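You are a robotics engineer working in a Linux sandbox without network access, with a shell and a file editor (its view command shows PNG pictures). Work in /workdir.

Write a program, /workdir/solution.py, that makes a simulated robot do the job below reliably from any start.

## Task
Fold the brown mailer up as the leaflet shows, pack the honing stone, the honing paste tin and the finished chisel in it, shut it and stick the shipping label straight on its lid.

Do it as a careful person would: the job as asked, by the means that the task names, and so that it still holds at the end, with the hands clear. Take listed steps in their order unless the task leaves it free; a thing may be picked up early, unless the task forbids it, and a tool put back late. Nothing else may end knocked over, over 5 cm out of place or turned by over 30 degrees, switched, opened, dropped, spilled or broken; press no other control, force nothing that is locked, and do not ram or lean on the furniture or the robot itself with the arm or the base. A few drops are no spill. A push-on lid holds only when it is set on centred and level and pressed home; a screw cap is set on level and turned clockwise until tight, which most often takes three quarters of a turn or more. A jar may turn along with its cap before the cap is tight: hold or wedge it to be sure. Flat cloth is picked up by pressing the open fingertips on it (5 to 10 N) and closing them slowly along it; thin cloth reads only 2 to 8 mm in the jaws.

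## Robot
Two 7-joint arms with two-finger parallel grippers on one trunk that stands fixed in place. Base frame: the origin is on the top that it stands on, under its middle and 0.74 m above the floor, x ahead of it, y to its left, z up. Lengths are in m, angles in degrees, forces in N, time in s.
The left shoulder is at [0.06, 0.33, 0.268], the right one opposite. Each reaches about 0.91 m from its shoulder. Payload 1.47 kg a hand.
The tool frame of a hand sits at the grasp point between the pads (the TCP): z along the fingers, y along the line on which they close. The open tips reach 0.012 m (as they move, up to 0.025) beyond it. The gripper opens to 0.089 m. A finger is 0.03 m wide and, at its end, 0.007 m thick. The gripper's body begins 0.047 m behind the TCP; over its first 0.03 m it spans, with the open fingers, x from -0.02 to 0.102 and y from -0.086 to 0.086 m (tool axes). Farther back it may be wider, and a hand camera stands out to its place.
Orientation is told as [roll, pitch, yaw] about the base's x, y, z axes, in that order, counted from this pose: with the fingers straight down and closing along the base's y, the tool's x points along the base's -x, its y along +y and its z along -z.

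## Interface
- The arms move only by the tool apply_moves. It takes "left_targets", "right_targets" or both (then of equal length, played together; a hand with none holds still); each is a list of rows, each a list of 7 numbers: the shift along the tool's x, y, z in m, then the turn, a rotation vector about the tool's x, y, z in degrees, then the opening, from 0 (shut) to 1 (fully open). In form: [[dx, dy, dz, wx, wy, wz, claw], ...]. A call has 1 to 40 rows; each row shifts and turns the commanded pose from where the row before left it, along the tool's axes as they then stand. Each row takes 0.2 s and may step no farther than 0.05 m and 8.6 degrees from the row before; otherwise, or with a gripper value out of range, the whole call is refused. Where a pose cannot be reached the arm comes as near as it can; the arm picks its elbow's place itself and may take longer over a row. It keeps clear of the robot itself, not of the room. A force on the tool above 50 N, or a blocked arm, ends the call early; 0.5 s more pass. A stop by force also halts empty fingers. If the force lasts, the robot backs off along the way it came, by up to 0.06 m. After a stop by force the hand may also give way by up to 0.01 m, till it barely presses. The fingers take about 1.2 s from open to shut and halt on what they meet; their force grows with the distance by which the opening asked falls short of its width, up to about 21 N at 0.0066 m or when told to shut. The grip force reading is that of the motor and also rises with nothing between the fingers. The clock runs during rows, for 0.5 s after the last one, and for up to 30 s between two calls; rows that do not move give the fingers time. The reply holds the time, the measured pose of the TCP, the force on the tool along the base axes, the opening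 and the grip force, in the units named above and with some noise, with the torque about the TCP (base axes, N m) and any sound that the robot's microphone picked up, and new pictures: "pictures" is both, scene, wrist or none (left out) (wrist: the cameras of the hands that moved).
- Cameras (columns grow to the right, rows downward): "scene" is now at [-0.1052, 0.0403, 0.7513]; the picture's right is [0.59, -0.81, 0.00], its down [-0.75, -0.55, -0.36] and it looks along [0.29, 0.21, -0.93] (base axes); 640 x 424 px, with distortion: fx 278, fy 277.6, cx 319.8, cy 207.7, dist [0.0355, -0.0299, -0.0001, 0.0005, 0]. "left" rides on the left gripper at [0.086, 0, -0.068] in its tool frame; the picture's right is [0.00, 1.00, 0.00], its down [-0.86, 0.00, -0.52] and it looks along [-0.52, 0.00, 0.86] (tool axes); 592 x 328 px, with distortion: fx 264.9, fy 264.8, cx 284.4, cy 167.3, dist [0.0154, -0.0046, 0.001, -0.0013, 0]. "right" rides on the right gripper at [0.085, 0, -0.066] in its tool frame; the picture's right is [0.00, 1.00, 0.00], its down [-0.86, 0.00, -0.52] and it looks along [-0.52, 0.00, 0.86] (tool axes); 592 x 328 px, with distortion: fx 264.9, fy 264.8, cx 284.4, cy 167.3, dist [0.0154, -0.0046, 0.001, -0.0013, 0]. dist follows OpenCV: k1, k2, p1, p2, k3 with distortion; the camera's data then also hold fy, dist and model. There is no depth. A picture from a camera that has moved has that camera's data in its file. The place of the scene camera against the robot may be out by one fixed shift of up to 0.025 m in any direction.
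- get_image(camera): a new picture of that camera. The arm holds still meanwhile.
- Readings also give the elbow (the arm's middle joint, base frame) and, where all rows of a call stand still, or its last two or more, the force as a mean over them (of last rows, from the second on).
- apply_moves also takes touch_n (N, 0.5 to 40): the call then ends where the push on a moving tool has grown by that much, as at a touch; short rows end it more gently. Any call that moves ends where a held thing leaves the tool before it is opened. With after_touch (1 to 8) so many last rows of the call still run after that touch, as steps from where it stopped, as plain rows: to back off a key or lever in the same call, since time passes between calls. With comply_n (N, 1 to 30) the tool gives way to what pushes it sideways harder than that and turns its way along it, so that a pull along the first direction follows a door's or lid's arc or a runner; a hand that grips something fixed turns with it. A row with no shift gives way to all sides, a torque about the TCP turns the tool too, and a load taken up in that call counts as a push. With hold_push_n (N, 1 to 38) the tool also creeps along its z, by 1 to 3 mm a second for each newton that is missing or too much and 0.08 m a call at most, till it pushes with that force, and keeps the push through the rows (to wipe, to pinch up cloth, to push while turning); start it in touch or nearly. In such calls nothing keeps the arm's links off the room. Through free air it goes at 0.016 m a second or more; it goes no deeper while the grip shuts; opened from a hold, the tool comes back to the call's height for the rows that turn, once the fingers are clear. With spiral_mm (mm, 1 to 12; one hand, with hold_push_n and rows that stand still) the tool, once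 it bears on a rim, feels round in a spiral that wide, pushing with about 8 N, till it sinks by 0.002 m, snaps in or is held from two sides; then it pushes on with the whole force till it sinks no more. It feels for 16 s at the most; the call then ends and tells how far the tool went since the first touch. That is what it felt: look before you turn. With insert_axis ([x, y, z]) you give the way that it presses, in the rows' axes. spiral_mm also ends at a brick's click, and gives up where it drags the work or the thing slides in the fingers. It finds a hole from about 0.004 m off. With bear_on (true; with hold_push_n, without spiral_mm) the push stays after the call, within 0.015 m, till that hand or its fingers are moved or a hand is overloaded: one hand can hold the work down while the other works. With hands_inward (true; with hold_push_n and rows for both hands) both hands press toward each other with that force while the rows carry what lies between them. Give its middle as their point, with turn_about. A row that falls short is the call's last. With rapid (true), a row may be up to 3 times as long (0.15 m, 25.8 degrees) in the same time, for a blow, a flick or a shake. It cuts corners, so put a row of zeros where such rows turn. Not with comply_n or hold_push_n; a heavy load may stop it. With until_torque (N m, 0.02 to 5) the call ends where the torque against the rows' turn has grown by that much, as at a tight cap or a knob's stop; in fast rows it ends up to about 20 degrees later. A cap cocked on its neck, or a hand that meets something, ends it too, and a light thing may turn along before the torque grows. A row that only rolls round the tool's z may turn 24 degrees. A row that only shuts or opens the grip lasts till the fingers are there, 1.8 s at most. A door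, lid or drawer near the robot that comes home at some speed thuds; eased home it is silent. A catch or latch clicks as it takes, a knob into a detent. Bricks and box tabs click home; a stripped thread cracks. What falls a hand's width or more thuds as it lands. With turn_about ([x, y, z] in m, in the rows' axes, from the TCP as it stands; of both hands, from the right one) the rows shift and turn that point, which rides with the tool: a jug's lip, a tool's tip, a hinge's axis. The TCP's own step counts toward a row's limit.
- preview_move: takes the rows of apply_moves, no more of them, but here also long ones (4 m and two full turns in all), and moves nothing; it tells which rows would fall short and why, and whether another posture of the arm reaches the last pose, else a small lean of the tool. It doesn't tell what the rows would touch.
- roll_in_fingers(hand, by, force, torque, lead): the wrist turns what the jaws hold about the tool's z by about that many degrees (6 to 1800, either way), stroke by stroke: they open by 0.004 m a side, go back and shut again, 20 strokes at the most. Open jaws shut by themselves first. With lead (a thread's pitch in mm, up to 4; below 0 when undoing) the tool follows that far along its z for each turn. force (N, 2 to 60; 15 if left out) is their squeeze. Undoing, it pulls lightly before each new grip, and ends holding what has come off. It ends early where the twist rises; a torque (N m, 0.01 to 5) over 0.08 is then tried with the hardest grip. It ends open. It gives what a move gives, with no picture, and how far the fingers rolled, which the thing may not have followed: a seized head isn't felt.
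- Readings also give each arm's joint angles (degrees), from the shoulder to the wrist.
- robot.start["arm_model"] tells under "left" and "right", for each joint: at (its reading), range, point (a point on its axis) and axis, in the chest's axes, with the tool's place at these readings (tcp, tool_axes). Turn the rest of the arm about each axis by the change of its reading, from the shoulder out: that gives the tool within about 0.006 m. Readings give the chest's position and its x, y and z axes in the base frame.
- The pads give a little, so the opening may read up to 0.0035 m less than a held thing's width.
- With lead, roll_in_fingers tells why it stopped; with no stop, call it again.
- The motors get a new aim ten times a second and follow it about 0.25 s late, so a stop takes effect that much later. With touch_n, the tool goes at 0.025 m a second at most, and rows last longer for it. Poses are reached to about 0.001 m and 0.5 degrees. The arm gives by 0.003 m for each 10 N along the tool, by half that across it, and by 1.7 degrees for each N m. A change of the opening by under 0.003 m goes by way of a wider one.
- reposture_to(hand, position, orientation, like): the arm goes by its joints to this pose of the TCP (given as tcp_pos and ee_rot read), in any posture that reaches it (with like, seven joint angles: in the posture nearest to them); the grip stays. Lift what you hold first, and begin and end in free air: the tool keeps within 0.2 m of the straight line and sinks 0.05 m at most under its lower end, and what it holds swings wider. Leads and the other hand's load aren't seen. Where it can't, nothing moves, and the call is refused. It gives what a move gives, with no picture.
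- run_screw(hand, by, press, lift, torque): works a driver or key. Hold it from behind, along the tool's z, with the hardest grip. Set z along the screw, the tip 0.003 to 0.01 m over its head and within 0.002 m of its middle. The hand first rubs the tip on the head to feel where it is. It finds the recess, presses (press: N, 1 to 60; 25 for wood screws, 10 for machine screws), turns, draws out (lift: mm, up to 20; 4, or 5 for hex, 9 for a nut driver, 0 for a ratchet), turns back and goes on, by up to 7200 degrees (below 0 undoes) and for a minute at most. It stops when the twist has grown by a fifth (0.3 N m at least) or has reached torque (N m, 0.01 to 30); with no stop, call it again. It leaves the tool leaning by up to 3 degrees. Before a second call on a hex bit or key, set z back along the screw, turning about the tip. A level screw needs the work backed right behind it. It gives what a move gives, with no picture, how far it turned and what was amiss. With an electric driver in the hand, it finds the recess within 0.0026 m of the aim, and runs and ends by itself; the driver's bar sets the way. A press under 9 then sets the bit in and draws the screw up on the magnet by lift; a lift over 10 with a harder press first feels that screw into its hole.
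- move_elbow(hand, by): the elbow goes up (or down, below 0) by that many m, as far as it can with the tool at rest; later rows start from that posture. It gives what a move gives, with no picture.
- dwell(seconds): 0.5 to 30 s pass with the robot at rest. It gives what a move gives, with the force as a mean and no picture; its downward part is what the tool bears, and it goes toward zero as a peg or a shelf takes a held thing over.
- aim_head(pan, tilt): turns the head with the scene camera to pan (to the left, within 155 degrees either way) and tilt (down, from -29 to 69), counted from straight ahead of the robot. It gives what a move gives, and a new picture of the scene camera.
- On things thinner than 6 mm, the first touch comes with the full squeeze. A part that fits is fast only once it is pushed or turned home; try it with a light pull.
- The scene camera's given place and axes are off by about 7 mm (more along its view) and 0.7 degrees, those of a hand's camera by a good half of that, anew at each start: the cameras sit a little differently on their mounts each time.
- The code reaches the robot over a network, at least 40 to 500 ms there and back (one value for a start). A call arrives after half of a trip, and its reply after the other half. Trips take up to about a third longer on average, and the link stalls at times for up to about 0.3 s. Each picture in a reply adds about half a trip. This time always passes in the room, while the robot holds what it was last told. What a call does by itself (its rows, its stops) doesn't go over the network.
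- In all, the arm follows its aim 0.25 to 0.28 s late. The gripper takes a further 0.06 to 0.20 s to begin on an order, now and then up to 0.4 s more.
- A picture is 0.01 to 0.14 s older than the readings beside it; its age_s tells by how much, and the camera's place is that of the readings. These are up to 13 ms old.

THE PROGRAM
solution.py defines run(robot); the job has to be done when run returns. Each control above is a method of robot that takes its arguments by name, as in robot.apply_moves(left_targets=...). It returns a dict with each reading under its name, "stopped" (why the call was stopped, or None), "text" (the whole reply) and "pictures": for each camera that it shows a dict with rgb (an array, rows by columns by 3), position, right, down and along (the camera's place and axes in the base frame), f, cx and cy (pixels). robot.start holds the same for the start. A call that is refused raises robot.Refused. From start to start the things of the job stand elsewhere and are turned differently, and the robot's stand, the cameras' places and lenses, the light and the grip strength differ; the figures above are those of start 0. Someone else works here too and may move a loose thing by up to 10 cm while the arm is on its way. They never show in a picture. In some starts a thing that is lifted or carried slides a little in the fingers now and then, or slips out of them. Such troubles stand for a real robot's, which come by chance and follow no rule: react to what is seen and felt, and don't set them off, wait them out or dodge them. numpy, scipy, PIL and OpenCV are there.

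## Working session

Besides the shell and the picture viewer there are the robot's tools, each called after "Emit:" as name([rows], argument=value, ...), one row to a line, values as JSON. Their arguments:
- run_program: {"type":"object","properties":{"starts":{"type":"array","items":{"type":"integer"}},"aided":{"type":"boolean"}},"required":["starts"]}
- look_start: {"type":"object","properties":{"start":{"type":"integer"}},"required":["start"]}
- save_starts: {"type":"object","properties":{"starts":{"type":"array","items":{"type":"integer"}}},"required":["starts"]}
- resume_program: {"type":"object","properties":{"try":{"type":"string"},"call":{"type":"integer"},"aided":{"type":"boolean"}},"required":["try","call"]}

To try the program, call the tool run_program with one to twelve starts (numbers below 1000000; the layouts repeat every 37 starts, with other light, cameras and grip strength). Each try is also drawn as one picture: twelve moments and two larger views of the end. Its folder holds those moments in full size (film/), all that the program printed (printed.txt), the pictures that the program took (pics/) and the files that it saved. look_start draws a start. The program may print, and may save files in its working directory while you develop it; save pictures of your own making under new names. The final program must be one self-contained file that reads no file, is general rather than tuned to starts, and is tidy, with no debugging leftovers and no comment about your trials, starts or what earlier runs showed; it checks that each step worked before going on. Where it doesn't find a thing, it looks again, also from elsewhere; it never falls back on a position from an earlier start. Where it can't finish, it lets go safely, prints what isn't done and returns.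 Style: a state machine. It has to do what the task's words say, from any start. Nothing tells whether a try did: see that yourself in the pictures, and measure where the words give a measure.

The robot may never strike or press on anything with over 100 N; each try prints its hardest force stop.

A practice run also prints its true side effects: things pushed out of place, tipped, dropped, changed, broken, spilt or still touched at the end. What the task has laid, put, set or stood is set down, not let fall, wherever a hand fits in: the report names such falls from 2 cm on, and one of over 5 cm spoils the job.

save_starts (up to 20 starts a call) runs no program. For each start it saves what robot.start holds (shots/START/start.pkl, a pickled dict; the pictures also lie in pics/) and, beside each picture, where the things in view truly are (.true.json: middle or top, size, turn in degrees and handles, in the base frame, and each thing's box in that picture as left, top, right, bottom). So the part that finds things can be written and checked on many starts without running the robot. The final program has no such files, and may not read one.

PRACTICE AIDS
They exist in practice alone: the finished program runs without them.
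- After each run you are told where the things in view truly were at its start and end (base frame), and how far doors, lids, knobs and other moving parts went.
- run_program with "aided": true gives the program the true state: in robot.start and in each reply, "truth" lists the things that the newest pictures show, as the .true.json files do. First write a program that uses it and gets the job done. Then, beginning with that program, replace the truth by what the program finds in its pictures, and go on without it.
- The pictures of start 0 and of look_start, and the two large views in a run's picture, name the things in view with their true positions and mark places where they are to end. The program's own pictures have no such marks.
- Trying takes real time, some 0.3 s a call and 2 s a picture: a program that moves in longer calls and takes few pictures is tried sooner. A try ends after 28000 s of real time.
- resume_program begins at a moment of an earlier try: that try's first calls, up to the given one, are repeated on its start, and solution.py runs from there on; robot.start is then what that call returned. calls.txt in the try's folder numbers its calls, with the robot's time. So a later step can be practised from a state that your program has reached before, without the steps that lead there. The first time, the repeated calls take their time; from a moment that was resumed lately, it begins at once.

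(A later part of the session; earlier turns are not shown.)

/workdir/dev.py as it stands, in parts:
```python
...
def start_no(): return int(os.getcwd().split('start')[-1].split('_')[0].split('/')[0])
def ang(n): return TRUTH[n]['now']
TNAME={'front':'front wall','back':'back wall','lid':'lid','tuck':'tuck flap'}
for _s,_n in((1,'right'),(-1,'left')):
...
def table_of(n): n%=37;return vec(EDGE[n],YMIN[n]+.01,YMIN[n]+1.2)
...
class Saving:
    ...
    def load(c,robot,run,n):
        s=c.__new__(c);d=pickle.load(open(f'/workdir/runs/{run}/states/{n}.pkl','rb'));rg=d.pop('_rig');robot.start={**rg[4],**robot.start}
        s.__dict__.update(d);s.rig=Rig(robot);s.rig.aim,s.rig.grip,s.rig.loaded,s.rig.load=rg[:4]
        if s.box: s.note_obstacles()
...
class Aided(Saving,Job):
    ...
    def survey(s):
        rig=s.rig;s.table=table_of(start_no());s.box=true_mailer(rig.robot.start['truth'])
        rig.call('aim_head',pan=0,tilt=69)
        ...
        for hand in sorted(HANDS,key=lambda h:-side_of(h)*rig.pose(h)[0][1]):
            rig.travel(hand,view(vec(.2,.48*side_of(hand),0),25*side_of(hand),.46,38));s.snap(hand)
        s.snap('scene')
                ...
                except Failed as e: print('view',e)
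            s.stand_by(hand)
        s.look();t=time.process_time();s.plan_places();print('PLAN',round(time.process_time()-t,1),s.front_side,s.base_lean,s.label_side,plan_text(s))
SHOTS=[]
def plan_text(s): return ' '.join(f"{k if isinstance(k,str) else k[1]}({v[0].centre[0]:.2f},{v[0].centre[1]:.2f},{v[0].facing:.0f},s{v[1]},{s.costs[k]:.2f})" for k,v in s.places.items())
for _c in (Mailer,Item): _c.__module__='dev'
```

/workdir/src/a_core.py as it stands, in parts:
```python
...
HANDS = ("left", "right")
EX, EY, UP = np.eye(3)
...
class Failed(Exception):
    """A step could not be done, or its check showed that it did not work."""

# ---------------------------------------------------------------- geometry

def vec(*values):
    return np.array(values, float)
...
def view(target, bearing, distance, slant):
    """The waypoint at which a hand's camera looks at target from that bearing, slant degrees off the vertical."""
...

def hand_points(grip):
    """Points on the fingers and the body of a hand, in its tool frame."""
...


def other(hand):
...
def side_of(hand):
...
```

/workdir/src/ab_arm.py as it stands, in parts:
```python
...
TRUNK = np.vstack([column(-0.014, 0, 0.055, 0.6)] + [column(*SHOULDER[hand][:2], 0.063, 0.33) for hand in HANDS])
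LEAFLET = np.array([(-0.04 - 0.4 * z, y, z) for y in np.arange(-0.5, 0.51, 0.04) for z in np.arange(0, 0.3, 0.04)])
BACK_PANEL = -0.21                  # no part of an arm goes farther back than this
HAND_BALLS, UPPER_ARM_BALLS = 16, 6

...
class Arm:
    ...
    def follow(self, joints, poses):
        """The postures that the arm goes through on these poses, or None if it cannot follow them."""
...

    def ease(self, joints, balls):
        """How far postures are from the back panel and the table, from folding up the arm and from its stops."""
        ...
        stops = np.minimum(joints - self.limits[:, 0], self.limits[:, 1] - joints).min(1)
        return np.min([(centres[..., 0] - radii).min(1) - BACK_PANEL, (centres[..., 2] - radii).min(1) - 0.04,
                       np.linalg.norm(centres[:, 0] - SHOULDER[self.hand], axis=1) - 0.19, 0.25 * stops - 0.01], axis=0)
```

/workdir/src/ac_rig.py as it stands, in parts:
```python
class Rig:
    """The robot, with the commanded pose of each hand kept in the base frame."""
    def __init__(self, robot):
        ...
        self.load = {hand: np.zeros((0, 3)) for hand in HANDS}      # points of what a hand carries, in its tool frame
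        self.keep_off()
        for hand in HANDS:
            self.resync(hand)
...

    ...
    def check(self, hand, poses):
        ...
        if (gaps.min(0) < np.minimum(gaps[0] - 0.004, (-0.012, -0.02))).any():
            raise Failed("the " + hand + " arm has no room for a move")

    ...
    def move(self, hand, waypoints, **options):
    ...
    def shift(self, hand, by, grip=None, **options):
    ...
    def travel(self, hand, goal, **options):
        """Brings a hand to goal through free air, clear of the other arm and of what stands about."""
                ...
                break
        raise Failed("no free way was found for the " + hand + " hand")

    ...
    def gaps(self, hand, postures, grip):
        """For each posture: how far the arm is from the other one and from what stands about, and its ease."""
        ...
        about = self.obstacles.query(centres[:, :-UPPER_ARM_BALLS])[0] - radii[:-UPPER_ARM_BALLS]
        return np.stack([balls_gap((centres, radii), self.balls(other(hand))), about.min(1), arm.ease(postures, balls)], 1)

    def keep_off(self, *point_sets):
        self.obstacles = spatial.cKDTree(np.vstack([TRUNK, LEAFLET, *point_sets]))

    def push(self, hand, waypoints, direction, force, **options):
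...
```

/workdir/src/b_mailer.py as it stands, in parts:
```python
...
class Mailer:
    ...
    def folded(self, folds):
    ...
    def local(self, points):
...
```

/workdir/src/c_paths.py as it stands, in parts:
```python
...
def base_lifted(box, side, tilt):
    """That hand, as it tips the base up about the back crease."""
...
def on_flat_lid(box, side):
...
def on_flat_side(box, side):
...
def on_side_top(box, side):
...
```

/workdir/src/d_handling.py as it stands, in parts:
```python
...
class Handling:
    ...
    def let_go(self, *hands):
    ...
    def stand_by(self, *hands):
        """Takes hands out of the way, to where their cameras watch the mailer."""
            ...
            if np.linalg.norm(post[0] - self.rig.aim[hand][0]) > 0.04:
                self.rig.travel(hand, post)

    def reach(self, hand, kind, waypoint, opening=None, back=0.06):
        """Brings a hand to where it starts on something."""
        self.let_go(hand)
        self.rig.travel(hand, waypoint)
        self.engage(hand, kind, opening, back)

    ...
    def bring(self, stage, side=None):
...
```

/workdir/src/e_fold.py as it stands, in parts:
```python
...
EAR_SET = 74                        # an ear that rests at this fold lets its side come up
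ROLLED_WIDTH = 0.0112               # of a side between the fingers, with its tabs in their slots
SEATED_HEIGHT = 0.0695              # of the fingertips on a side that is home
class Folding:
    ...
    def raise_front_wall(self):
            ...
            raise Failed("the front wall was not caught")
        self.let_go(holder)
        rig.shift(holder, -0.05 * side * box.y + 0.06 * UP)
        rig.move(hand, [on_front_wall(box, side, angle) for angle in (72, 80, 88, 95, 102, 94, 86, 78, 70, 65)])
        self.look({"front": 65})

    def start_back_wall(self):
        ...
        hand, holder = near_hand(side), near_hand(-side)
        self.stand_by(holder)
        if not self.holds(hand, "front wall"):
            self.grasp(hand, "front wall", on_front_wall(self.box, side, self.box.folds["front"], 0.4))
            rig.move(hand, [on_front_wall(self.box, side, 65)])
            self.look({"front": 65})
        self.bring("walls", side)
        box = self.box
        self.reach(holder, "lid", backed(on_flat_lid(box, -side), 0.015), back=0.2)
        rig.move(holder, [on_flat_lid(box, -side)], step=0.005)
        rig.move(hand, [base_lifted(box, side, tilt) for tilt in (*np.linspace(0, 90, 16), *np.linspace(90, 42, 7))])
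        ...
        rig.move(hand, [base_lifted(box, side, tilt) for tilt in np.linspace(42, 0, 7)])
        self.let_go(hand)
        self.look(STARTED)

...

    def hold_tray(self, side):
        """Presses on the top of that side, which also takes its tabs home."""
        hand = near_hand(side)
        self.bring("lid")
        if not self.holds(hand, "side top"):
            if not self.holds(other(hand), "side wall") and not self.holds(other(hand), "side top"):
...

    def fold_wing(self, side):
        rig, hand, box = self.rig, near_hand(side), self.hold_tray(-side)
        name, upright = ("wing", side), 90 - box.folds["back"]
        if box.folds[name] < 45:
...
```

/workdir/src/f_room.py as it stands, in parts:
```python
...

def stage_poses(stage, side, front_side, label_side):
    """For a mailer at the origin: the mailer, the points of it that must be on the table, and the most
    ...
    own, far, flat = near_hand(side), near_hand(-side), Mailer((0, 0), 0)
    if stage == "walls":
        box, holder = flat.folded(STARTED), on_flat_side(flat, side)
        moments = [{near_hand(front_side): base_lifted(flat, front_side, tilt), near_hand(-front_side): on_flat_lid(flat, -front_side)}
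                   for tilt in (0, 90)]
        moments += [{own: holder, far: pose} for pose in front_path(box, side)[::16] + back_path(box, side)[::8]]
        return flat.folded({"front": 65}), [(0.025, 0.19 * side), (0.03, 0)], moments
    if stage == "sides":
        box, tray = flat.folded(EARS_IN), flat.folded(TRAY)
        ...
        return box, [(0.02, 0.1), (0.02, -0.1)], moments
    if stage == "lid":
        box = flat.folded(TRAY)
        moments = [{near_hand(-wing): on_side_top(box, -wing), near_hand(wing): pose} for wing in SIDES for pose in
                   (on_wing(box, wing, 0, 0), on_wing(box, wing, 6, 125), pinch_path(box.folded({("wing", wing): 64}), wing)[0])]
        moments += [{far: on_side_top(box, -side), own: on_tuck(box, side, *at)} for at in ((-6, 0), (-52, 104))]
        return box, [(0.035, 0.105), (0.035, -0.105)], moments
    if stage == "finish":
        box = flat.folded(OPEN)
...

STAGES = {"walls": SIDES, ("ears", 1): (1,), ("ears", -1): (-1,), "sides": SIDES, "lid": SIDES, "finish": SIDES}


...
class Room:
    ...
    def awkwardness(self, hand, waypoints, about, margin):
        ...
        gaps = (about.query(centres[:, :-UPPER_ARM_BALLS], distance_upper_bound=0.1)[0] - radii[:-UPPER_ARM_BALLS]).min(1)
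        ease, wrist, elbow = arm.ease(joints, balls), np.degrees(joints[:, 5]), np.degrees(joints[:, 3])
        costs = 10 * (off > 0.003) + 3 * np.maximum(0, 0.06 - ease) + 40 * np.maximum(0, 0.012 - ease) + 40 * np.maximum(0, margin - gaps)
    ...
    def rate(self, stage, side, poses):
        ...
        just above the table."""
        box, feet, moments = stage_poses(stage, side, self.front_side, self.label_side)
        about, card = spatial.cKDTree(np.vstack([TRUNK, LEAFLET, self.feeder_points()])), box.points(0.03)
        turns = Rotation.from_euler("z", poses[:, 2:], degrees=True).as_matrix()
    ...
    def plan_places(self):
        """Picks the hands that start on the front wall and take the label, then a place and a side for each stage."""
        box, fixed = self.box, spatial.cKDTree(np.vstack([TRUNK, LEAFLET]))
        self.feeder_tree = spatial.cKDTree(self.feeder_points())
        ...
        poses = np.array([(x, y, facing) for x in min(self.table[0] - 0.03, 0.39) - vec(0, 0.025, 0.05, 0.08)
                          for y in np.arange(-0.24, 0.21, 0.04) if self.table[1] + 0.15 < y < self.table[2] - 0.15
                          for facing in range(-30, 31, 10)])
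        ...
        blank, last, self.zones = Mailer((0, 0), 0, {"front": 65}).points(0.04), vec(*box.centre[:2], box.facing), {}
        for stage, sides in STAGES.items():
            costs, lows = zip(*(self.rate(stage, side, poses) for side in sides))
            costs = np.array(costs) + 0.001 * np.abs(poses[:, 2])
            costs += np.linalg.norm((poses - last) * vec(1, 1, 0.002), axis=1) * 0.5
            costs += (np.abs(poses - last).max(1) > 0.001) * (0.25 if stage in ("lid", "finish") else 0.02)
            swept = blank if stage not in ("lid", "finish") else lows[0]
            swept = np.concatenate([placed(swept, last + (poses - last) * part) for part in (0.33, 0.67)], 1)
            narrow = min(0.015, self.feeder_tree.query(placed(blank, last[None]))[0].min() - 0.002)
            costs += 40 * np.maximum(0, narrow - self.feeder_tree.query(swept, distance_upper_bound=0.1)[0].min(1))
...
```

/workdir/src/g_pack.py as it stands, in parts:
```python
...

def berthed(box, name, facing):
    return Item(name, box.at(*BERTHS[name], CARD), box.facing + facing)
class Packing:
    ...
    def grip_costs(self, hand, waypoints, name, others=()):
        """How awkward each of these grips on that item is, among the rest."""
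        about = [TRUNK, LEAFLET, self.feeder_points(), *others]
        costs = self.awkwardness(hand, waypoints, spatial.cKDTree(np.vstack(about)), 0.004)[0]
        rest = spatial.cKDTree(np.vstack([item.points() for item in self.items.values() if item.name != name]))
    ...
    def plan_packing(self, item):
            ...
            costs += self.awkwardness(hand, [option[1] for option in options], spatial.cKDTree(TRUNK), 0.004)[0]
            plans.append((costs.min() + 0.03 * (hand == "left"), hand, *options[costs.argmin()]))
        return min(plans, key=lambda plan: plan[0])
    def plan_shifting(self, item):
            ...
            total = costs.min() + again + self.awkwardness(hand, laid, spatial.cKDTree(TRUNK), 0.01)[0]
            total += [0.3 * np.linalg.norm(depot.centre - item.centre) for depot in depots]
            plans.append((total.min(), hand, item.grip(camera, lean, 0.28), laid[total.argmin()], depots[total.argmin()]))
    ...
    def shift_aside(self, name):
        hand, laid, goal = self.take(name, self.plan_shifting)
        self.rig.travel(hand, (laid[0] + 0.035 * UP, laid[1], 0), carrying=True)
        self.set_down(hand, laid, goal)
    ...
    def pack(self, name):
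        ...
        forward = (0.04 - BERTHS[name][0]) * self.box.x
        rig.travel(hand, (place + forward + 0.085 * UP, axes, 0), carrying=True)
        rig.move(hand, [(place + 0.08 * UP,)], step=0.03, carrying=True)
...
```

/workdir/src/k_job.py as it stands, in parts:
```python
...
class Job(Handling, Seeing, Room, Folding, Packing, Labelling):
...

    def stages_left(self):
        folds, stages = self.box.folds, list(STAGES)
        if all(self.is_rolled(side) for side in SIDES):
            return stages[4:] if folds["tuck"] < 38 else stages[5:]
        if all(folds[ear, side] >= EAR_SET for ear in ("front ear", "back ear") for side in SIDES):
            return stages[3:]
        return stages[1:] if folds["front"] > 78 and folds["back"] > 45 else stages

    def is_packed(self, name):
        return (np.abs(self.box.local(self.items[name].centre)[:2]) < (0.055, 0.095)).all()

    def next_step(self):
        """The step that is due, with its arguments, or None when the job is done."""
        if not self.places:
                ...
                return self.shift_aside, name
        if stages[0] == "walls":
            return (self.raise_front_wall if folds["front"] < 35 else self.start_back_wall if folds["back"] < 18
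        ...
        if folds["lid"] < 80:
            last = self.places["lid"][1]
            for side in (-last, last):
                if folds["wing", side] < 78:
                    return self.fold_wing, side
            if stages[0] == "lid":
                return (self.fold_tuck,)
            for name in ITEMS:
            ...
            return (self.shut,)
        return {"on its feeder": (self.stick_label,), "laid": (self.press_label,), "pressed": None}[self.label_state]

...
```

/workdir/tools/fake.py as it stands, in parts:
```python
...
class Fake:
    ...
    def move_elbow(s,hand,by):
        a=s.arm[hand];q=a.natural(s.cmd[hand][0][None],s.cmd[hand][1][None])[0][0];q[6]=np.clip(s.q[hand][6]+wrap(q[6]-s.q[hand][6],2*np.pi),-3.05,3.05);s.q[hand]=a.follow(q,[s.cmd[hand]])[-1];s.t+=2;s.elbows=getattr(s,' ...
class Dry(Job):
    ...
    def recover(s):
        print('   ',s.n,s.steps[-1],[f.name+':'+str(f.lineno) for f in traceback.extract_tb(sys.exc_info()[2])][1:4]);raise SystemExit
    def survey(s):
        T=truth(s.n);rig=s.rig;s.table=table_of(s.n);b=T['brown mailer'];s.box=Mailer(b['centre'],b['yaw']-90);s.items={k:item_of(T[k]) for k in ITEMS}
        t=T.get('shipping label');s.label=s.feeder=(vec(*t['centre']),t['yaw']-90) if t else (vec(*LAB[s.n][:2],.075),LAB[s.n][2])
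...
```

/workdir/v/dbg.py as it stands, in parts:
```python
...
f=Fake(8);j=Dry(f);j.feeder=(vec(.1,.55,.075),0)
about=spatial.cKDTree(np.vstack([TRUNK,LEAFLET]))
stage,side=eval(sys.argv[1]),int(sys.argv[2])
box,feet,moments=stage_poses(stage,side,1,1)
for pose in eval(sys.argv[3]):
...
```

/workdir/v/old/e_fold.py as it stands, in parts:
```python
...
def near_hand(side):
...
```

```bash
cd /workdir; python3 - <<'E'
import re
def sub(f,a,b,n=1):
    s=open(f).read(); assert a in s,(f,a); open(f,'w').write(s.replace(a,b) if n==0 else s.replace(a,b,n))
sub('src/ab_arm.py','''LEAFLET = np.array([(-0.04 - 0.4 * z, y, z) for y in np.arange(-0.5, 0.51, 0.04) for z in np.arange(0, 0.3, 0.04)])
BACK_PANEL = -0.21                  # no part of an arm goes farther back than this
''','''LEAFLET = np.array([(-0.52 - 0.4 * z, y, z) for y in np.arange(-0.5, 0.51, 0.04) for z in np.arange(0, 0.3, 0.04)])
BACK_PANEL = -0.71                  # these two are counted from the table's front edge
''')
sub('src/ab_arm.py','def ease(self, joints, balls):','def ease(self, joints, balls, edge):')
sub('src/ab_arm.py','.min(1) - BACK_PANEL,','.min(1) - edge - BACK_PANEL,')
sub('src/ac_rig.py','''        self.keep_off()
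''','''        self.edge = 0.5             # of the table, ahead of the robot
        self.keep_off()
''')
sub('src/ac_rig.py','arm.ease(postures, balls)','arm.ease(postures, balls, self.edge)')
sub('src/ac_rig.py','''    def keep_off(self, *point_sets):
        self.obstacles = spatial.cKDTree(np.vstack([TRUNK, LEAFLET, *point_sets]))
''','''    def surroundings(self, *point_sets):
        return spatial.cKDTree(np.vstack([TRUNK, LEAFLET + self.edge * EX, *point_sets]))

    def keep_off(self, *point_sets):
        self.obstacles = self.surroundings(*point_sets)
''')
sub('src/f_room.py','arm.ease(joints, balls)','arm.ease(joints, balls, self.rig.edge)')
sub('src/f_room.py','spatial.cKDTree(np.vstack([TRUNK, LEAFLET, self.feeder_points()]))','self.rig.surroundings(self.feeder_points())',0)
sub('src/f_room.py','spatial.cKDTree(np.vstack([TRUNK, LEAFLET]))','self.rig.surroundings()',0)
sub('src/g_pack.py','''        about = [TRUNK, LEAFLET, self.feeder_points(), *others]
        costs = self.awkwardness(hand, waypoints, spatial.cKDTree(np.vstack(about)), 0.004)[0]''','''        costs = self.awkwardness(hand, waypoints, self.rig.surroundings(self.feeder_points(), *others), 0.004)[0]''')
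sub('src/f_room.py','''    if stage == "lid":
        box = flat.folded(TRAY)
        moments = [{near_hand(-wing): on_side_top(box, -wing), near_hand(wing): pose} for wing in SIDES for pose in
                   (on_wing(box, wing, 0, 0), on_wing(box, wing, 6, 125), pinch_path(box.folded({("wing", wing): 64}), wing)[0])]
        moments += [{far: on_side_top(box, -side), own: on_tuck(box, side, *at)} for at in ((-6, 0), (-52, 104))]
        return box, [(0.035, 0.105), (0.035, -0.105)], moments
''','''    if stage in ("tuck", ("wing", side)):
        box = flat.folded(TRAY)
        poses = [on_tuck(box, side, -6, 0), on_tuck(box, side, -52, 104)] if stage == "tuck" else [
            on_wing(box, side, 0, 0), on_wing(box, side, 6, 125), pinch_path(box.folded({("wing", side): 64}), side)[0]]
        return box, [(0.035, -0.105 * side), (0.01, 0.105 * side)], [{far: on_side_top(box, -side), own: pose} for pose in poses]
''')
sub('src/f_room.py','''"sides": SIDES, "lid": SIDES, "finish": SIDES}''','''"sides": SIDES,
          ("wing", 1): (1,), ("wing", -1): (-1,), "tuck": SIDES, "finish": SIDES}''')
sub('src/f_room.py','''        for stage, sides in STAGES.items():
''','''        for number, (stage, sides) in enumerate(STAGES.items()):
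''')
sub('src/f_room.py','(0.25 if stage in ("lid", "finish") else 0.02)','(0.15 if number > 3 else 0.02)')
sub('src/f_room.py','swept = blank if stage not in ("lid", "finish") else lows[0]','swept = lows[0] if number > 3 else blank')
sub('src/f_room.py','''            narrow = min(0.015, self.feeder_tree.query(placed(blank, last[None]))[0].min() - 0.002)''','''            narrow = min(0.015, self.feeder_tree.query(placed(blank, last[None]))[0].min() - 0.002)''')
sub('src/e_fold.py','''    def hold_tray(self, side):
        """Presses on the top of that side, which also takes its tabs home."""
        hand = near_hand(side)
        self.bring("lid")
''','''    def hold_tray(self, side, stage):
        """Presses on the top of that side, which also takes its tabs home."""
        hand = near_hand(side)
        self.bring(stage)
''')
sub('src/e_fold.py','self.hold_tray(-side)\n        name','self.hold_tray(-side, ("wing", side))\n        name')
sub('src/e_fold.py','''self.places["lid"][1]
        rig, hand, box = self.rig, near_hand(side), self.hold_tray(-side)''','''self.places["tuck"][1]
        rig, hand, box = self.rig, near_hand(side), self.hold_tray(-side, "tuck")''')
sub('src/k_job.py','''            return stages[4:] if folds["tuck"] < 38 else stages[5:]''','''            return stages[4 if folds["wing", 1] < 78 else 5 if folds["wing", -1] < 78 else 6 if folds["tuck"] < 38 else 7:]''')
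sub('src/k_job.py','''            last = self.places["lid"][1]
            for side in (-last, last):
                if folds["wing", side] < 78:
                    return self.fold_wing, side
            if stages[0] == "lid":
''','''            if stages[0][0] == "wing":
                return self.fold_wing, stages[0][1]
            if stages[0] == "tuck":
''')
sub('dev.py','s.table=table_of(start_no());','s.table=table_of(start_no());rig.edge=s.table[0];')
sub('dev.py','s.rig=Rig(robot);','s.rig=Rig(robot);s.rig.edge=s.table[0] if s.table is not None else .5;')
sub('dev.py',"{k if isinstance(k,str) else k[1]}","{k[:2] if isinstance(k,str) else k[0][0]}")
sub('tools/fake.py','s.table=table_of(s.n);','s.table=table_of(s.n);rig.edge=s.table[0];')
sub('tools/fake.py',"    return T\n","    T.setdefault(TIN,dict(name=TIN,centre=(.3,-.55,.009),yaw=0));T.setdefault(CHISEL,dict(name=CHISEL,centre=(.3,-.55,.009),yaw=0))\n    return T\n")
sub('tools/fake.py',"s.q[hand]=a.follow(q,[s.cmd[hand]])[-1];","r=a.follow(q,[s.cmd[hand]]);s.q[hand]=s.q[hand] if r is None else r[-1];")
sub('v/dbg.py','about=spatial.cKDTree(np.vstack([TRUNK,LEAFLET]))','j.rig.edge=.35;about=j.rig.surroundings()')
E
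time python3 tools/fake.py 8 17 18 20 27 33 -p; python3 v/dbg.py "'walls'" 1 "[(.32,.1,0),(.32,-.1,0),(.32,0,0)]"
```

```text
8 21s 1 0 1 wa(0.32,0.16,0,s-1,0.83) e(0.32,0.16,-20,s1,0.13) e(0.32,0.20,0,s-1,0.05) si(0.32,0.20,0,s1,0.14) w(0.27,0.20,-30,s1,0.33) w(0.27,-0.04,30,s-1,0.49) tu(0.27,-0.04,30,s1,0.17) fi(0.27,-0.04,30,s-1,0.13)
17 23s 1 0 1 wa(0.32,0.08,0,s-1,0.82) e(0.32,0.08,-20,s1,0.14) e(0.32,0.16,10,s-1,0.09) si(0.32,0.08,0,s1,0.14) w(0.27,0.20,-30,s1,0.36) w(0.27,-0.04,30,s-1,0.48) tu(0.27,-0.04,30,s1,0.17) fi(0.27,-0.04,30,s-1,0.12)
18 23s -1 0 1 wa(0.37,-0.08,0,s1,0.21) e(0.37,-0.12,-10,s1,0.08) e(0.37,-0.12,10,s-1,0.08) si(0.37,-0.12,0,s-1,0.06) w(0.37,-0.16,-10,s1,0.27) w(0.34,-0.24,20,s-1,0.26) tu(0.34,-0.24,20,s-1,0.19) fi(0.32,-0.04,30,s-1,0.28)
view 20 right -25
20 24s -1 0 1 wa(0.38,-0.08,0,s1,0.17) e(0.38,-0.08,-10,s1,0.04) e(0.38,-0.08,10,s-1,0.05) si(0.38,-0.08,0,s-1,0.03) w(0.38,-0.16,-10,s1,0.22) w(0.36,-0.24,20,s-1,0.22) tu(0.36,-0.24,20,s-1,0.15) fi(0.33,-0.04,20,s-1,0.27)
view 27 right -25
27 23s -1 0 1 wa(0.36,-0.08,-10,s1,0.17) e(0.39,-0.08,-10,s1,0.07) e(0.39,-0.08,10,s-1,0.08) si(0.39,-0.08,10,s-1,0.01) w(0.39,-0.16,0,s1,0.21) w(0.36,-0.12,30,s-1,0.22) tu(0.36,-0.12,30,s-1,0.08) fi(0.36,-0.08,10,s-1,0.19)
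view 33 right -25
33 23s -1 0 1 wa(0.39,-0.08,-10,s1,0.17) e(0.39,-0.08,-10,s1,0.04) e(0.39,-0.08,10,s-1,0.08) si(0.39,-0.08,10,s-1,0.04) w(0.39,-0.04,-20,s1,0.21) w(0.39,-0.04,20,s-1,0.21) tu(0.39,-0.04,20,s-1,0.02) fi(0.39,-0.04,20,s-1,0.02)
(0.32, 0.1, 0)
 l q[ 22  18   0 124  10  61 -75] back-0.02 wr0.41 gap0.162@23 | r q[ 75   3   0 158  23   8 143] back-0.06 wr0.25 gap0.058@16 | [0.187]
 l q[ 44 -46   0 163  -4  60 -44] back-0.16 wr0.23 gap0.094@16 | r q[ 75   3   0 158  23   8 143] back-0.06 wr0.25 gap0.058@16 | [0.042]
 l q[-17   4   0 158  56  47 -66] back-0.02 wr0.25 gap0.094@18 | r q[53 46  0 80  0 54 53] back-0.04 wr0.57 gap0.099@23 | [0.08]
 l q[-17   4   0 158  56  47 -66] back-0.02 wr0.25 gap0.094@18 | r q[ 62  35   0 100   0  46  62] back-0.05 wr0.51 gap0.067@23 | [0.04]
 l q[-17   4   0 158  56  47 -66] back-0.02 wr0.25 gap0.094@18 | r q[ 87  29   0 106   0  46  -3] back-0.06 wr0.49 gap-0.009@20 | [-0.06]
 l q[-17   4   0 158  56  47 -66] back-0.02 wr0.25 gap0.094@18 | r q[ 71  27   0  90   0  64 -19] back-0.05 wr0.54 gap0.058@23 | [0.007]
 l q[-17   4   0 158  56  47 -66] back-0.02 wr0.25 gap0.094@18 | r q[ 65  30   0  96   0  54 -25] back-0.05 wr0.52 gap0.065@23 | [0.026]
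 l q[-17   4   0 158  56  47 -66] back-0.02 wr0.25 gap0.094@18 | r q[ 65  30   0 104   0  45 -25] back-0.05 wr0.49 gap0.064@23 | [0.014]
(0.32, -0.1, 0)
 l q[ 40  34   0  99  17  67 -59] back-0.04 wr0.51 gap0.145@24 | r q[ 46 -82   0 181  11  54 130] back-0.23 wr0.13 gap0.011@16 | [0.17]
 l q[ 64  -8   0 134  -6  52 -22] back-0.06 wr0.37 gap0.110@19 | r q[ 46 -82   0 181  11  54 130] back-0.23 wr0.13 gap0.011@16 | [-0.028]
 l q[ 28   6   0 156  94  34 -60] back-0.03 wr0.26 gap0.097@18 | r q[ 39  22   0 121   0  37  39] back-0.03 wr0.43 gap0.143@23 | [0.08]
 l q[ 28   6   0 156  94  34 -60] back-0.03 wr0.26 gap0.097@18 | r q[ 50   9   0 140   0  31  50] back-0.04 wr0.34 gap0.133@23 | [0.04]
 l q[ 28   6   0 156  94  34 -60] back-0.03 wr0.26 gap0.097@18 | r q[ 85  -3   0 150   0  33  -5] back-0.06 wr0.29 gap0.001@8 | [0.113]
 l q[ 28   6   0 156  94  34 -60] back-0.03 wr0.26 gap0.097@18 | r q[ 61  -7   0 134   0  53 -29] back-0.06 wr0.37 gap0.121@19 | [0.006]
 l q[ 28   6   0 156  94  34 -60] back-0.03 wr0.26 gap0.097@18 | r q[ 53   0   0 138   0  42 -37] back-0.05 wr0.35 gap0.154@19 | [0.026]
 l q[ 28   6   0 156  94  34 -60] back-0.03 wr0.26 gap0.097@18 | r q[ 53   3   0 144   0  32 -37] back-0.04 wr0.32 gap0.147@23 | [0.014]
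(0.32, 0, 0)
 l q[ 32  25   0 114  15  63 -67] back-0.03 wr0.46 gap0.160@23 | r q[ 72 -12   0 175  34   7 129] back-0.06 wr0.17 gap0.028@18 | [0.187]
 l q[ 57 -26   0 151  -5  53 -30] back-0.08 wr0.29 gap0.138@16 | r q[ 72 -12   0 175  34   7 129] back-0.06 wr0.17 gap0.028@18 | [0.042]
 l q[  7   2   0 161  76  40 -63] back-0.01 wr0.24 gap0.074@18 | r q[ 47  32   0 104   0  44  47] back-0.04 wr0.49 gap0.120@23 | [0.08]
 l q[  7   2   0 161  76  40 -63] back-0.01 wr0.24 gap0.074@18 | r q[ 57  21   0 122   0  37  57] back-0.05 wr0.42 gap0.098@23 | [0.04]
 l q[  7   2   0 161  76  40 -63] back-0.01 wr0.24 gap0.074@18 | r q[ 86  13   0 130   0  38  -4] back-0.06 wr0.39 gap-0.002@19 | [0.04]
 l q[  7   2   0 161  76  40 -63] back-0.01 wr0.24 gap0.074@18 | r q[ 67   9   0 115   0  56 -23] back-0.05 wr0.45 gap0.095@20 | [0.007]
 l q[  7   2   0 161  76  40 -63] back-0.01 wr0.24 gap0.074@18 | r q[ 60  14   0 119   0  46 -30] back-0.05 wr0.43 gap0.108@23 | [0.026]
 l q[  7   2   0 161  76  40 -63] back-0.01 wr0.24 gap0.074@18 | r q[ 60  16   0 126   0  37 -30] back-0.05 wr0.40 gap0.103@23 | [0.014]
real	1m29.520s
user	2m32.801s
sys	0m10.162s
```

```bash
cd /workdir; cat > tools/sub.py <<'E'
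def sub(f,a,b,n=1):
    f='/workdir/'+f
    s=open(f).read(); assert a in s,(f,a); open(f,'w').write(s.replace(a,b) if n==0 else s.replace(a,b,n))
E
python3 - <<'E'
import sys;sys.path.insert(0,'tools')
from sub import sub
sub('src/f_room.py','''    if stage == "walls":
        box, holder = flat.folded(STARTED), on_flat_side(flat, side)
        moments = [{near_hand(front_side): base_lifted(flat, front_side, tilt), near_hand(-front_side): on_flat_lid(flat, -front_side)}
                   for tilt in (0, 90)]
        moments += [{own: holder, far: pose} for pose in front_path(box, side)[::16] + back_path(box, side)[::8]]
        return flat.folded({"front": 65}), [(0.025, 0.19 * side), (0.03, 0)], moments
''','''    if stage == "lift":
        moments = [{own: base_lifted(flat, side, tilt), far: on_flat_lid(flat, -side)} for tilt in (0, 90)]
        return flat.folded({"front": 65}), [(0.0, 0.1), (0.0, -0.1)], moments
    if stage == "walls":
        box, holder = flat.folded(STARTED), on_flat_side(flat, side)
        moments = [{own: holder, far: pose} for pose in front_path(box, side)[::16] + back_path(box, side)[::8]]
        return box, [(0.025, 0.19 * side), (0.03, 0)], moments
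''')
sub('src/f_room.py','def stage_poses(stage, side, front_side, label_side):','def stage_poses(stage, side, label_side):')
sub('src/f_room.py','stage_poses(stage, side, self.front_side, self.label_side)','stage_poses(stage, side, self.label_side)')
sub('src/f_room.py','STAGES = {"walls": SIDES,','STAGES = {"lift": SIDES, "walls": SIDES,')
sub('src/f_room.py','''        for number, (stage, sides) in enumerate(STAGES.items()):
''','''        for number, (stage, sides) in enumerate({**STAGES, "lift": (self.front_side,)}.items()):
''')
sub('src/f_room.py','number > 3','number > 4',0)
sub('src/f_room.py','np.arange(-0.24, 0.21, 0.04)','np.arange(-0.24, 0.25, 0.04)')
sub('src/e_fold.py','self.bring("walls", side)','self.bring("lift", side)')
sub('src/e_fold.py','''        self.let_go(hand)
        self.look(STARTED)''','''        self.stand_by(holder)
        self.look(STARTED | {"front": 65})
        self.bring("walls")
        self.let_go(hand)
        self.look(STARTED)''')
s=open('src/k_job.py').read()
a=s.index('    def stages_left');b=s.index('    def is_packed')
s=s[:a]+'''    def stages_left(self):
        """The stages from the one that is due on. What is folded tells how far the work has come."""
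        folds, stages = self.box.folds, list(STAGES)
        ears = {side: min(folds["front ear", side], folds["back ear", side]) >= EAR_SET for side in SIDES}
        if all(self.is_rolled(side) for side in SIDES):
            done = [True] * 5 + [folds["wing", 1] >= WING_SET, folds["wing", -1] >= WING_SET, folds["tuck"] >= 38]
        elif any(self.is_rolled(side) for side in SIDES):
            done = [True] * 4
        else:
            done = [folds["back"] >= 18, folds["front"] > 78 and folds["back"] > 45, ears[1], ears[-1]]
        return stages[-1:] if folds["lid"] >= 80 else stages[(done + [False]).index(False):]

'''+s[b:]
a=s.index('        if stages[0] == "walls"');b=s.index('        return {"on its feeder"')
s=s[:a]+'''        stage = stages[0]
        if stage == "lift":
            return (self.raise_front_wall if folds["front"] < 35 else self.start_back_wall,)
        if stage == "walls":
            return (self.crease_front_wall if folds["front"] <= 78 else self.raise_back_wall,)
        if stage == "sides":
            first = self.places[stage][1]
            return self.fold_side, -first if self.is_rolled(first) else first
        if stage == "tuck":
            return (self.fold_tuck,)
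        if stage != "finish":
            return self.fold_ears if stage[0] == "ears" else self.fold_wing, stage[1]
        if folds["lid"] < 80:
            for name in ITEMS:
                if not self.is_packed(name):
                    blocked = name == CHISEL and self.box.local(self.items[STONE].centre)[0] > -0.034
                    return (self.push_stone_back,) if blocked else (self.pack, name)
            return (self.shut,)
'''+s[b:]
open('src/k_job.py','w').write(s)
sub('src/e_fold.py','ROLLED_WIDTH =','WING_SET = 78                       # and a wing at this fold goes into the tray\nROLLED_WIDTH =')
sub('v/dbg.py','side,1,1)','side,1)')
E
time python3 tools/fake.py 8 17 18 20 27 33 19 32
```

```text
8 15s 1 0 1 li(0.32,0.12,10,s1,0.30) wa(0.32,0.08,0,s-1,0.47) e(0.32,0.08,-20,s1,0.15) e(0.32,0.20,0,s-1,0.08) si(0.32,0.20,0,s1,0.14) w(0.27,0.24,-30,s1,0.30) w(0.27,-0.04,30,s-1,0.50) tu(0.27,-0.04,30,s1,0.17) fi(0.27,-0.04,30,s-1,0.13)
17 14s 1 0 1 li(0.30,0.08,-20,s1,0.30) wa(0.32,0.08,0,s-1,0.45) e(0.32,0.08,-20,s1,0.14) e(0.32,0.16,10,s-1,0.09) si(0.32,0.08,0,s1,0.14) w(0.27,0.24,-30,s1,0.34) w(0.27,-0.04,30,s-1,0.50) tu(0.27,-0.04,30,s1,0.17) fi(0.27,-0.04,30,s-1,0.12)
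trouble: no free way was found for the left hand
    8 ('shift_aside', 'finished chisel') ['shift_aside:125', 'take:93', 'reach:35']
trouble: no free way was found for the left hand
    17 ('shift_aside', 'finished chisel') ['shift_aside:125', 'take:93', 'reach:35']
18 13s -1 0 1 li(0.37,-0.08,-10,s-1,0.18) wa(0.37,-0.08,0,s1,0.06) e(0.37,-0.12,-10,s1,0.08) e(0.37,-0.12,10,s-1,0.08) si(0.37,-0.12,0,s-1,0.06) w(0.37,-0.16,-10,s1,0.27) w(0.34,-0.24,20,s-1,0.26) tu(0.34,-0.24,20,s-1,0.19) fi(0.32,-0.04,30,s-1,0.28)
view 20 right -25
20 15s -1 0 1 li(0.36,-0.08,-20,s-1,0.14) wa(0.36,-0.08,0,s1,0.04) e(0.38,-0.08,-10,s1,0.05) e(0.38,-0.08,10,s-1,0.05) si(0.38,-0.08,0,s-1,0.03) w(0.38,-0.16,-10,s1,0.22) w(0.36,-0.24,20,s-1,0.22) tu(0.36,-0.24,20,s-1,0.15) fi(0.33,-0.04,20,s-1,0.27)
trouble: no free way was found for the left hand
    18 ('shift_aside', 'finished chisel') ['shift_aside:125', 'take:93', 'reach:35']
trouble: the right arm has no room for a move
    20 ('raise_front_wall',) ['raise_front_wall:55', 'move:114', 'together:108']
view 27 right -25
27 18s -1 0 1 li(0.36,-0.08,-20,s-1,0.15) wa(0.39,0.00,0,s1,0.07) e(0.39,-0.04,-10,s1,0.08) e(0.39,0.00,20,s-1,0.08) si(0.39,0.00,0,s-1,0.05) w(0.36,0.00,-20,s1,0.19) w(0.36,0.00,20,s-1,0.21) tu(0.36,0.00,20,s-1,0.02) fi(0.36,0.00,20,s-1,0.04)
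trouble: no free way was found for the left hand
    27 ('shift_aside', 'honing stone') ['shift_aside:125', 'take:93', 'reach:35']
view 33 right -25
33 17s -1 0 1 li(0.39,-0.04,-30,s-1,0.17) wa(0.39,-0.04,-10,s1,0.08) e(0.39,-0.04,-10,s1,0.04) e(0.39,-0.04,10,s-1,0.08) si(0.39,-0.04,10,s-1,0.05) w(0.39,-0.04,-20,s1,0.20) w(0.39,-0.04,20,s-1,0.21) tu(0.39,-0.04,20,s-1,0.02) fi(0.39,-0.04,20,s-1,0.02)
trouble: no free way was found for the left hand
    33 ('shift_aside', 'honing paste tin') ['shift_aside:125', 'take:93', 'reach:35']
view 19 left -25
view 19 left 100
view 19 right -25
19 19s -1 8 1 li(0.32,-0.16,-10,s-1,0.34) wa(0.30,-0.12,-10,s1,0.56) e(0.32,-0.24,0,s1,0.08) e(0.32,-0.20,20,s-1,0.16) si(0.32,-0.12,0,s-1,0.16) w(0.32,-0.16,0,s1,0.48) w(0.27,-0.24,30,s-1,0.32) tu(0.32,-0.08,10,s-1,0.26) fi(0.30,-0.04,0,s-1,0.25)
trouble: the right arm has no room for a move
    19 ('raise_front_wall',) ['raise_front_wall:55', 'move:114', 'together:108']
view 32 left 100
view 32 right -25
32 20s -1 8 1 li(0.32,-0.16,-10,s-1,0.35) wa(0.30,-0.12,-10,s1,0.55) e(0.32,-0.20,0,s1,0.06) e(0.32,-0.12,20,s-1,0.15) si(0.32,-0.04,0,s-1,0.12) w(0.30,0.24,-20,s1,0.42) w(0.27,-0.24,30,s-1,0.51) tu(0.32,-0.08,10,s-1,0.26) fi(0.30,-0.04,0,s-1,0.25)
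trouble: a pose is out of the right arm's reach
    32 ('raise_front_wall',) ['raise_front_wall:55', 'move:114', 'together:108']
real	1m38.380s
user	3m0.579s
sys	0m8.945s
```

```bash
cd /workdir; python3 - <<'E'
import sys;sys.path.insert(0,'tools')
from sub import sub
sub('src/e_fold.py','''        self.let_go(holder)
        rig.shift(holder, -0.05 * side * box.y + 0.06 * UP)
        rig.move(hand, [on_front_wall(box, side, angle) for angle in (72, 80, 88, 95, 102, 94, 86, 78, 70, 65)])
        self.look({"front": 65})
''','''        self.box = box.folded({"front": 65})
        self.stand_by(holder)
        self.look({"front": 65})
''')
sub('src/e_fold.py','''        box = self.box
        self.reach(holder, "lid",''','''        box = self.box
        rig.move(hand, [on_front_wall(box, side, angle) for angle in (72, 80, 88, 95, 102, 94, 86, 78, 70, 65)])
        self.reach(holder, "lid",''')
sub('src/f_room.py','''for tilt in (0, 90)]
        return flat.folded({"front": 65}), [(0.0, 0.1), (0.0, -0.1)], moments''','''for tilt in (0, 90)]
        return flat.folded({"front": 65}), [(0.0, 0.1), (0.0, -0.1)], moments + [{own: on_front_wall(flat, side, 102)}]''')
sub('src/d_handling.py','''    def reach(self, hand, kind, waypoint, opening=None, back=0.06):
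        """Brings a hand to where it starts on something."""
        self.let_go(hand)
        self.rig.travel(hand, waypoint)
''','''    def go(self, hand, waypoint, **options):
        """Takes a hand through free air; the other one makes way if it must and can."""
        try:
            self.rig.travel(hand, waypoint, **options)
        except NoWay:
            if other(hand) in self.busy:
                raise
            self.rig.travel(other(hand), parked(other(hand)))
            self.rig.travel(hand, waypoint, **options)

    def reach(self, hand, kind, waypoint, opening=None, back=0.06):
        """Brings a hand to where it starts on something."""
        self.let_go(hand)
        self.go(hand, waypoint)
''')
sub('src/d_handling.py','''                self.rig.travel(hand, post)''','''                try:
                    self.rig.travel(hand, post)
                except NoWay:
                    self.go(hand, parked(hand))''')
sub('src/a_core.py','''def hand_points(grip):''','''def parked(hand):
    """Well out to its side, a hand looks down on that part of the table."""
    return view(vec(0.2, 0.48 * side_of(hand), 0), 25 * side_of(hand), 0.46, 38)


def hand_points(grip):''')
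sub('src/a_core.py','''

# ---------------------------------------------------------------- geometry''','''

class NoWay(Failed):
    """No free way was found for a hand."""


# ---------------------------------------------------------------- geometry''')
sub('src/ac_rig.py','raise Failed("no free way','raise NoWay("no free way')
sub('src/g_pack.py','self.rig.travel(hand, (laid','self.go(hand, (laid')
sub('src/g_pack.py','rig.travel(hand, (place + forward','self.go(hand, (place + forward')
sub('src/h_label.py','rig.travel(hand,','self.go(hand,',0)
sub('src/g_pack.py','''            total += [0.3 * np.linalg.norm(depot.centre - item.centre) for depot in depots]''','''            total += [0.3 * np.linalg.norm(depot.centre - item.centre) + crossing(hand, item) + crossing(hand, depot) for depot in depots]''')
sub('src/g_pack.py','plans.append((costs.min() + 0.03 * (hand == "left"),','plans.append((costs.min() + crossing(hand, item),')
sub('src/g_pack.py','''def berthed(''','''def crossing(hand, item):
    """The cost of reaching over to the other arm's side."""
    return 0.7 * max(0, -side_of(hand) * item.centre[1])


def berthed(''')
for f in ('dev.py','tools/fake.py'):
    sub(f,'view(vec(.2,.48*side_of(hand),0),25*side_of(hand),.46,38)','parked(hand)')
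    sub(f,'            s.stand_by(hand)\n','            s.go(hand,parked(hand))\n        s.stand_by(*HANDS)\n')
sub('tools/fake.py',"[1:4]);raise SystemExit","[1:4],getattr(s.rig,'why',''));raise SystemExit")
sub('src/ac_rig.py','''            raise Failed("the " + hand + " arm has no room''','''            self.why = gaps[0], gaps.min(0)  #DEBUG
            raise Failed("the " + hand + " arm has no room''')
E
time python3 tools/fake.py 8 17 18 20 27 33 19 32 | cut -c1-250
```

```text
8 21s 1 0 1 li(0.32,0.12,10,s1,0.30) wa(0.32,0.08,0,s-1,0.47) e(0.32,0.08,-20,s1,0.15) e(0.32,0.20,0,s-1,0.08) si(0.32,0.20,0,s1,0.14) w(0.27,0.24,-30,s1,0.30) w(0.27,-0.04,30,s-1,0.50) tu(0.27,-0.04,30,s1,0.17) fi(0.27,-0.04,30,s-1,0.13)
17 22s 1 0 1 li(0.30,0.08,-20,s1,0.30) wa(0.32,0.08,0,s-1,0.45) e(0.32,0.08,-20,s1,0.14) e(0.32,0.16,10,s-1,0.09) si(0.32,0.08,0,s1,0.14) w(0.27,0.24,-30,s1,0.34) w(0.27,-0.04,30,s-1,0.50) tu(0.27,-0.04,30,s1,0.17) fi(0.27,-0.04,30,s-1,0.12)
trouble: no free way was found for the right hand
    8 ('fold_ears', -1) ['fold_ears:125', 'reach:48', 'go:38'] 
trouble: no free way was found for the right hand
    17 ('raise_front_wall',) ['raise_front_wall:54', 'stand_by:33', 'go:38'] 
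18 20s -1 0 1 li(0.37,-0.08,-10,s-1,0.18) wa(0.37,-0.08,0,s1,0.06) e(0.37,-0.12,-10,s1,0.08) e(0.37,-0.12,10,s-1,0.08) si(0.37,-0.12,0,s-1,0.06) w(0.37,-0.16,-10,s1,0.27) w(0.34,-0.24,20,s-1,0.26) tu(0.34,-0.24,20,s-1,0.19) fi(0.32,-0.04,30,s-1,0.28)
20 21s -1 0 1 li(0.36,-0.08,-20,s-1,0.14) wa(0.36,-0.08,0,s1,0.04) e(0.38,-0.08,-10,s1,0.05) e(0.38,-0.08,10,s-1,0.05) si(0.38,-0.08,0,s-1,0.03) w(0.38,-0.16,-10,s1,0.22) w(0.36,-0.24,20,s-1,0.22) tu(0.36,-0.24,20,s-1,0.15) fi(0.33,-0.04,20,s-1,0.27)
trouble: no free way was found for the left hand
    18 ('shift_aside', 'finished chisel') ['shift_aside:130', 'take:98', 'reach:48'] 
trouble: no free way was found for the right hand
    20 ('raise_back_wall',) ['raise_back_wall:109', 'reach:48', 'go:38'] 
27 16s -1 0 1 li(0.36,-0.08,-20,s-1,0.15) wa(0.39,0.00,0,s1,0.07) e(0.39,-0.04,-10,s1,0.08) e(0.39,0.00,20,s-1,0.08) si(0.39,0.00,0,s-1,0.05) w(0.36,0.00,-20,s1,0.19) w(0.36,0.00,20,s-1,0.21) tu(0.36,0.00,20,s-1,0.02) fi(0.36,0.00,20,s-1,0.04)
33 18s -1 0 1 li(0.39,-0.04,-30,s-1,0.17) wa(0.39,-0.04,-10,s1,0.08) e(0.39,-0.04,-10,s1,0.04) e(0.39,-0.04,10,s-1,0.08) si(0.39,-0.04,10,s-1,0.05) w(0.39,-0.04,-20,s1,0.20) w(0.39,-0.04,20,s-1,0.21) tu(0.39,-0.04,20,s-1,0.02) fi(0.39,-0.04,20,s-1,0.
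trouble: no free way was found for the right hand
    27 ('raise_back_wall',) ['raise_back_wall:109', 'reach:48', 'go:38'] 
trouble: no free way was found for the right hand
    33 ('raise_back_wall',) ['raise_back_wall:109', 'reach:48', 'go:38'] 
view 19 left -25
view 19 left 100
19 24s -1 8 1 li(0.32,-0.16,-10,s-1,0.34) wa(0.30,-0.12,-10,s1,0.56) e(0.32,-0.24,0,s1,0.08) e(0.32,-0.20,20,s-1,0.16) si(0.32,-0.12,0,s-1,0.16) w(0.32,-0.16,0,s1,0.48) w(0.27,-0.24,30,s-1,0.32) tu(0.32,-0.08,10,s-1,0.26) fi(0.30,-0.04,0,s-1,0.25)
view 32 left 100
32 24s -1 8 1 li(0.32,-0.16,-10,s-1,0.35) wa(0.30,-0.12,-10,s1,0.55) e(0.32,-0.20,0,s1,0.06) e(0.32,-0.12,20,s-1,0.15) si(0.32,-0.04,0,s-1,0.12) w(0.30,0.24,-20,s1,0.42) w(0.27,-0.24,30,s-1,0.51) tu(0.32,-0.08,10,s-1,0.26) fi(0.30,-0.04,0,s-1,0.25)
trouble: no free way was found for the right hand
    32 ('raise_back_wall',) ['raise_back_wall:109', 'reach:48', 'go:38'] 
trouble: no free way was found for the left hand
    19 ('fold_ears', 1) ['fold_ears:125', 'reach:48', 'go:38'] 
real	3m2.325s
user	5m42.031s
sys	0m10.161s
```

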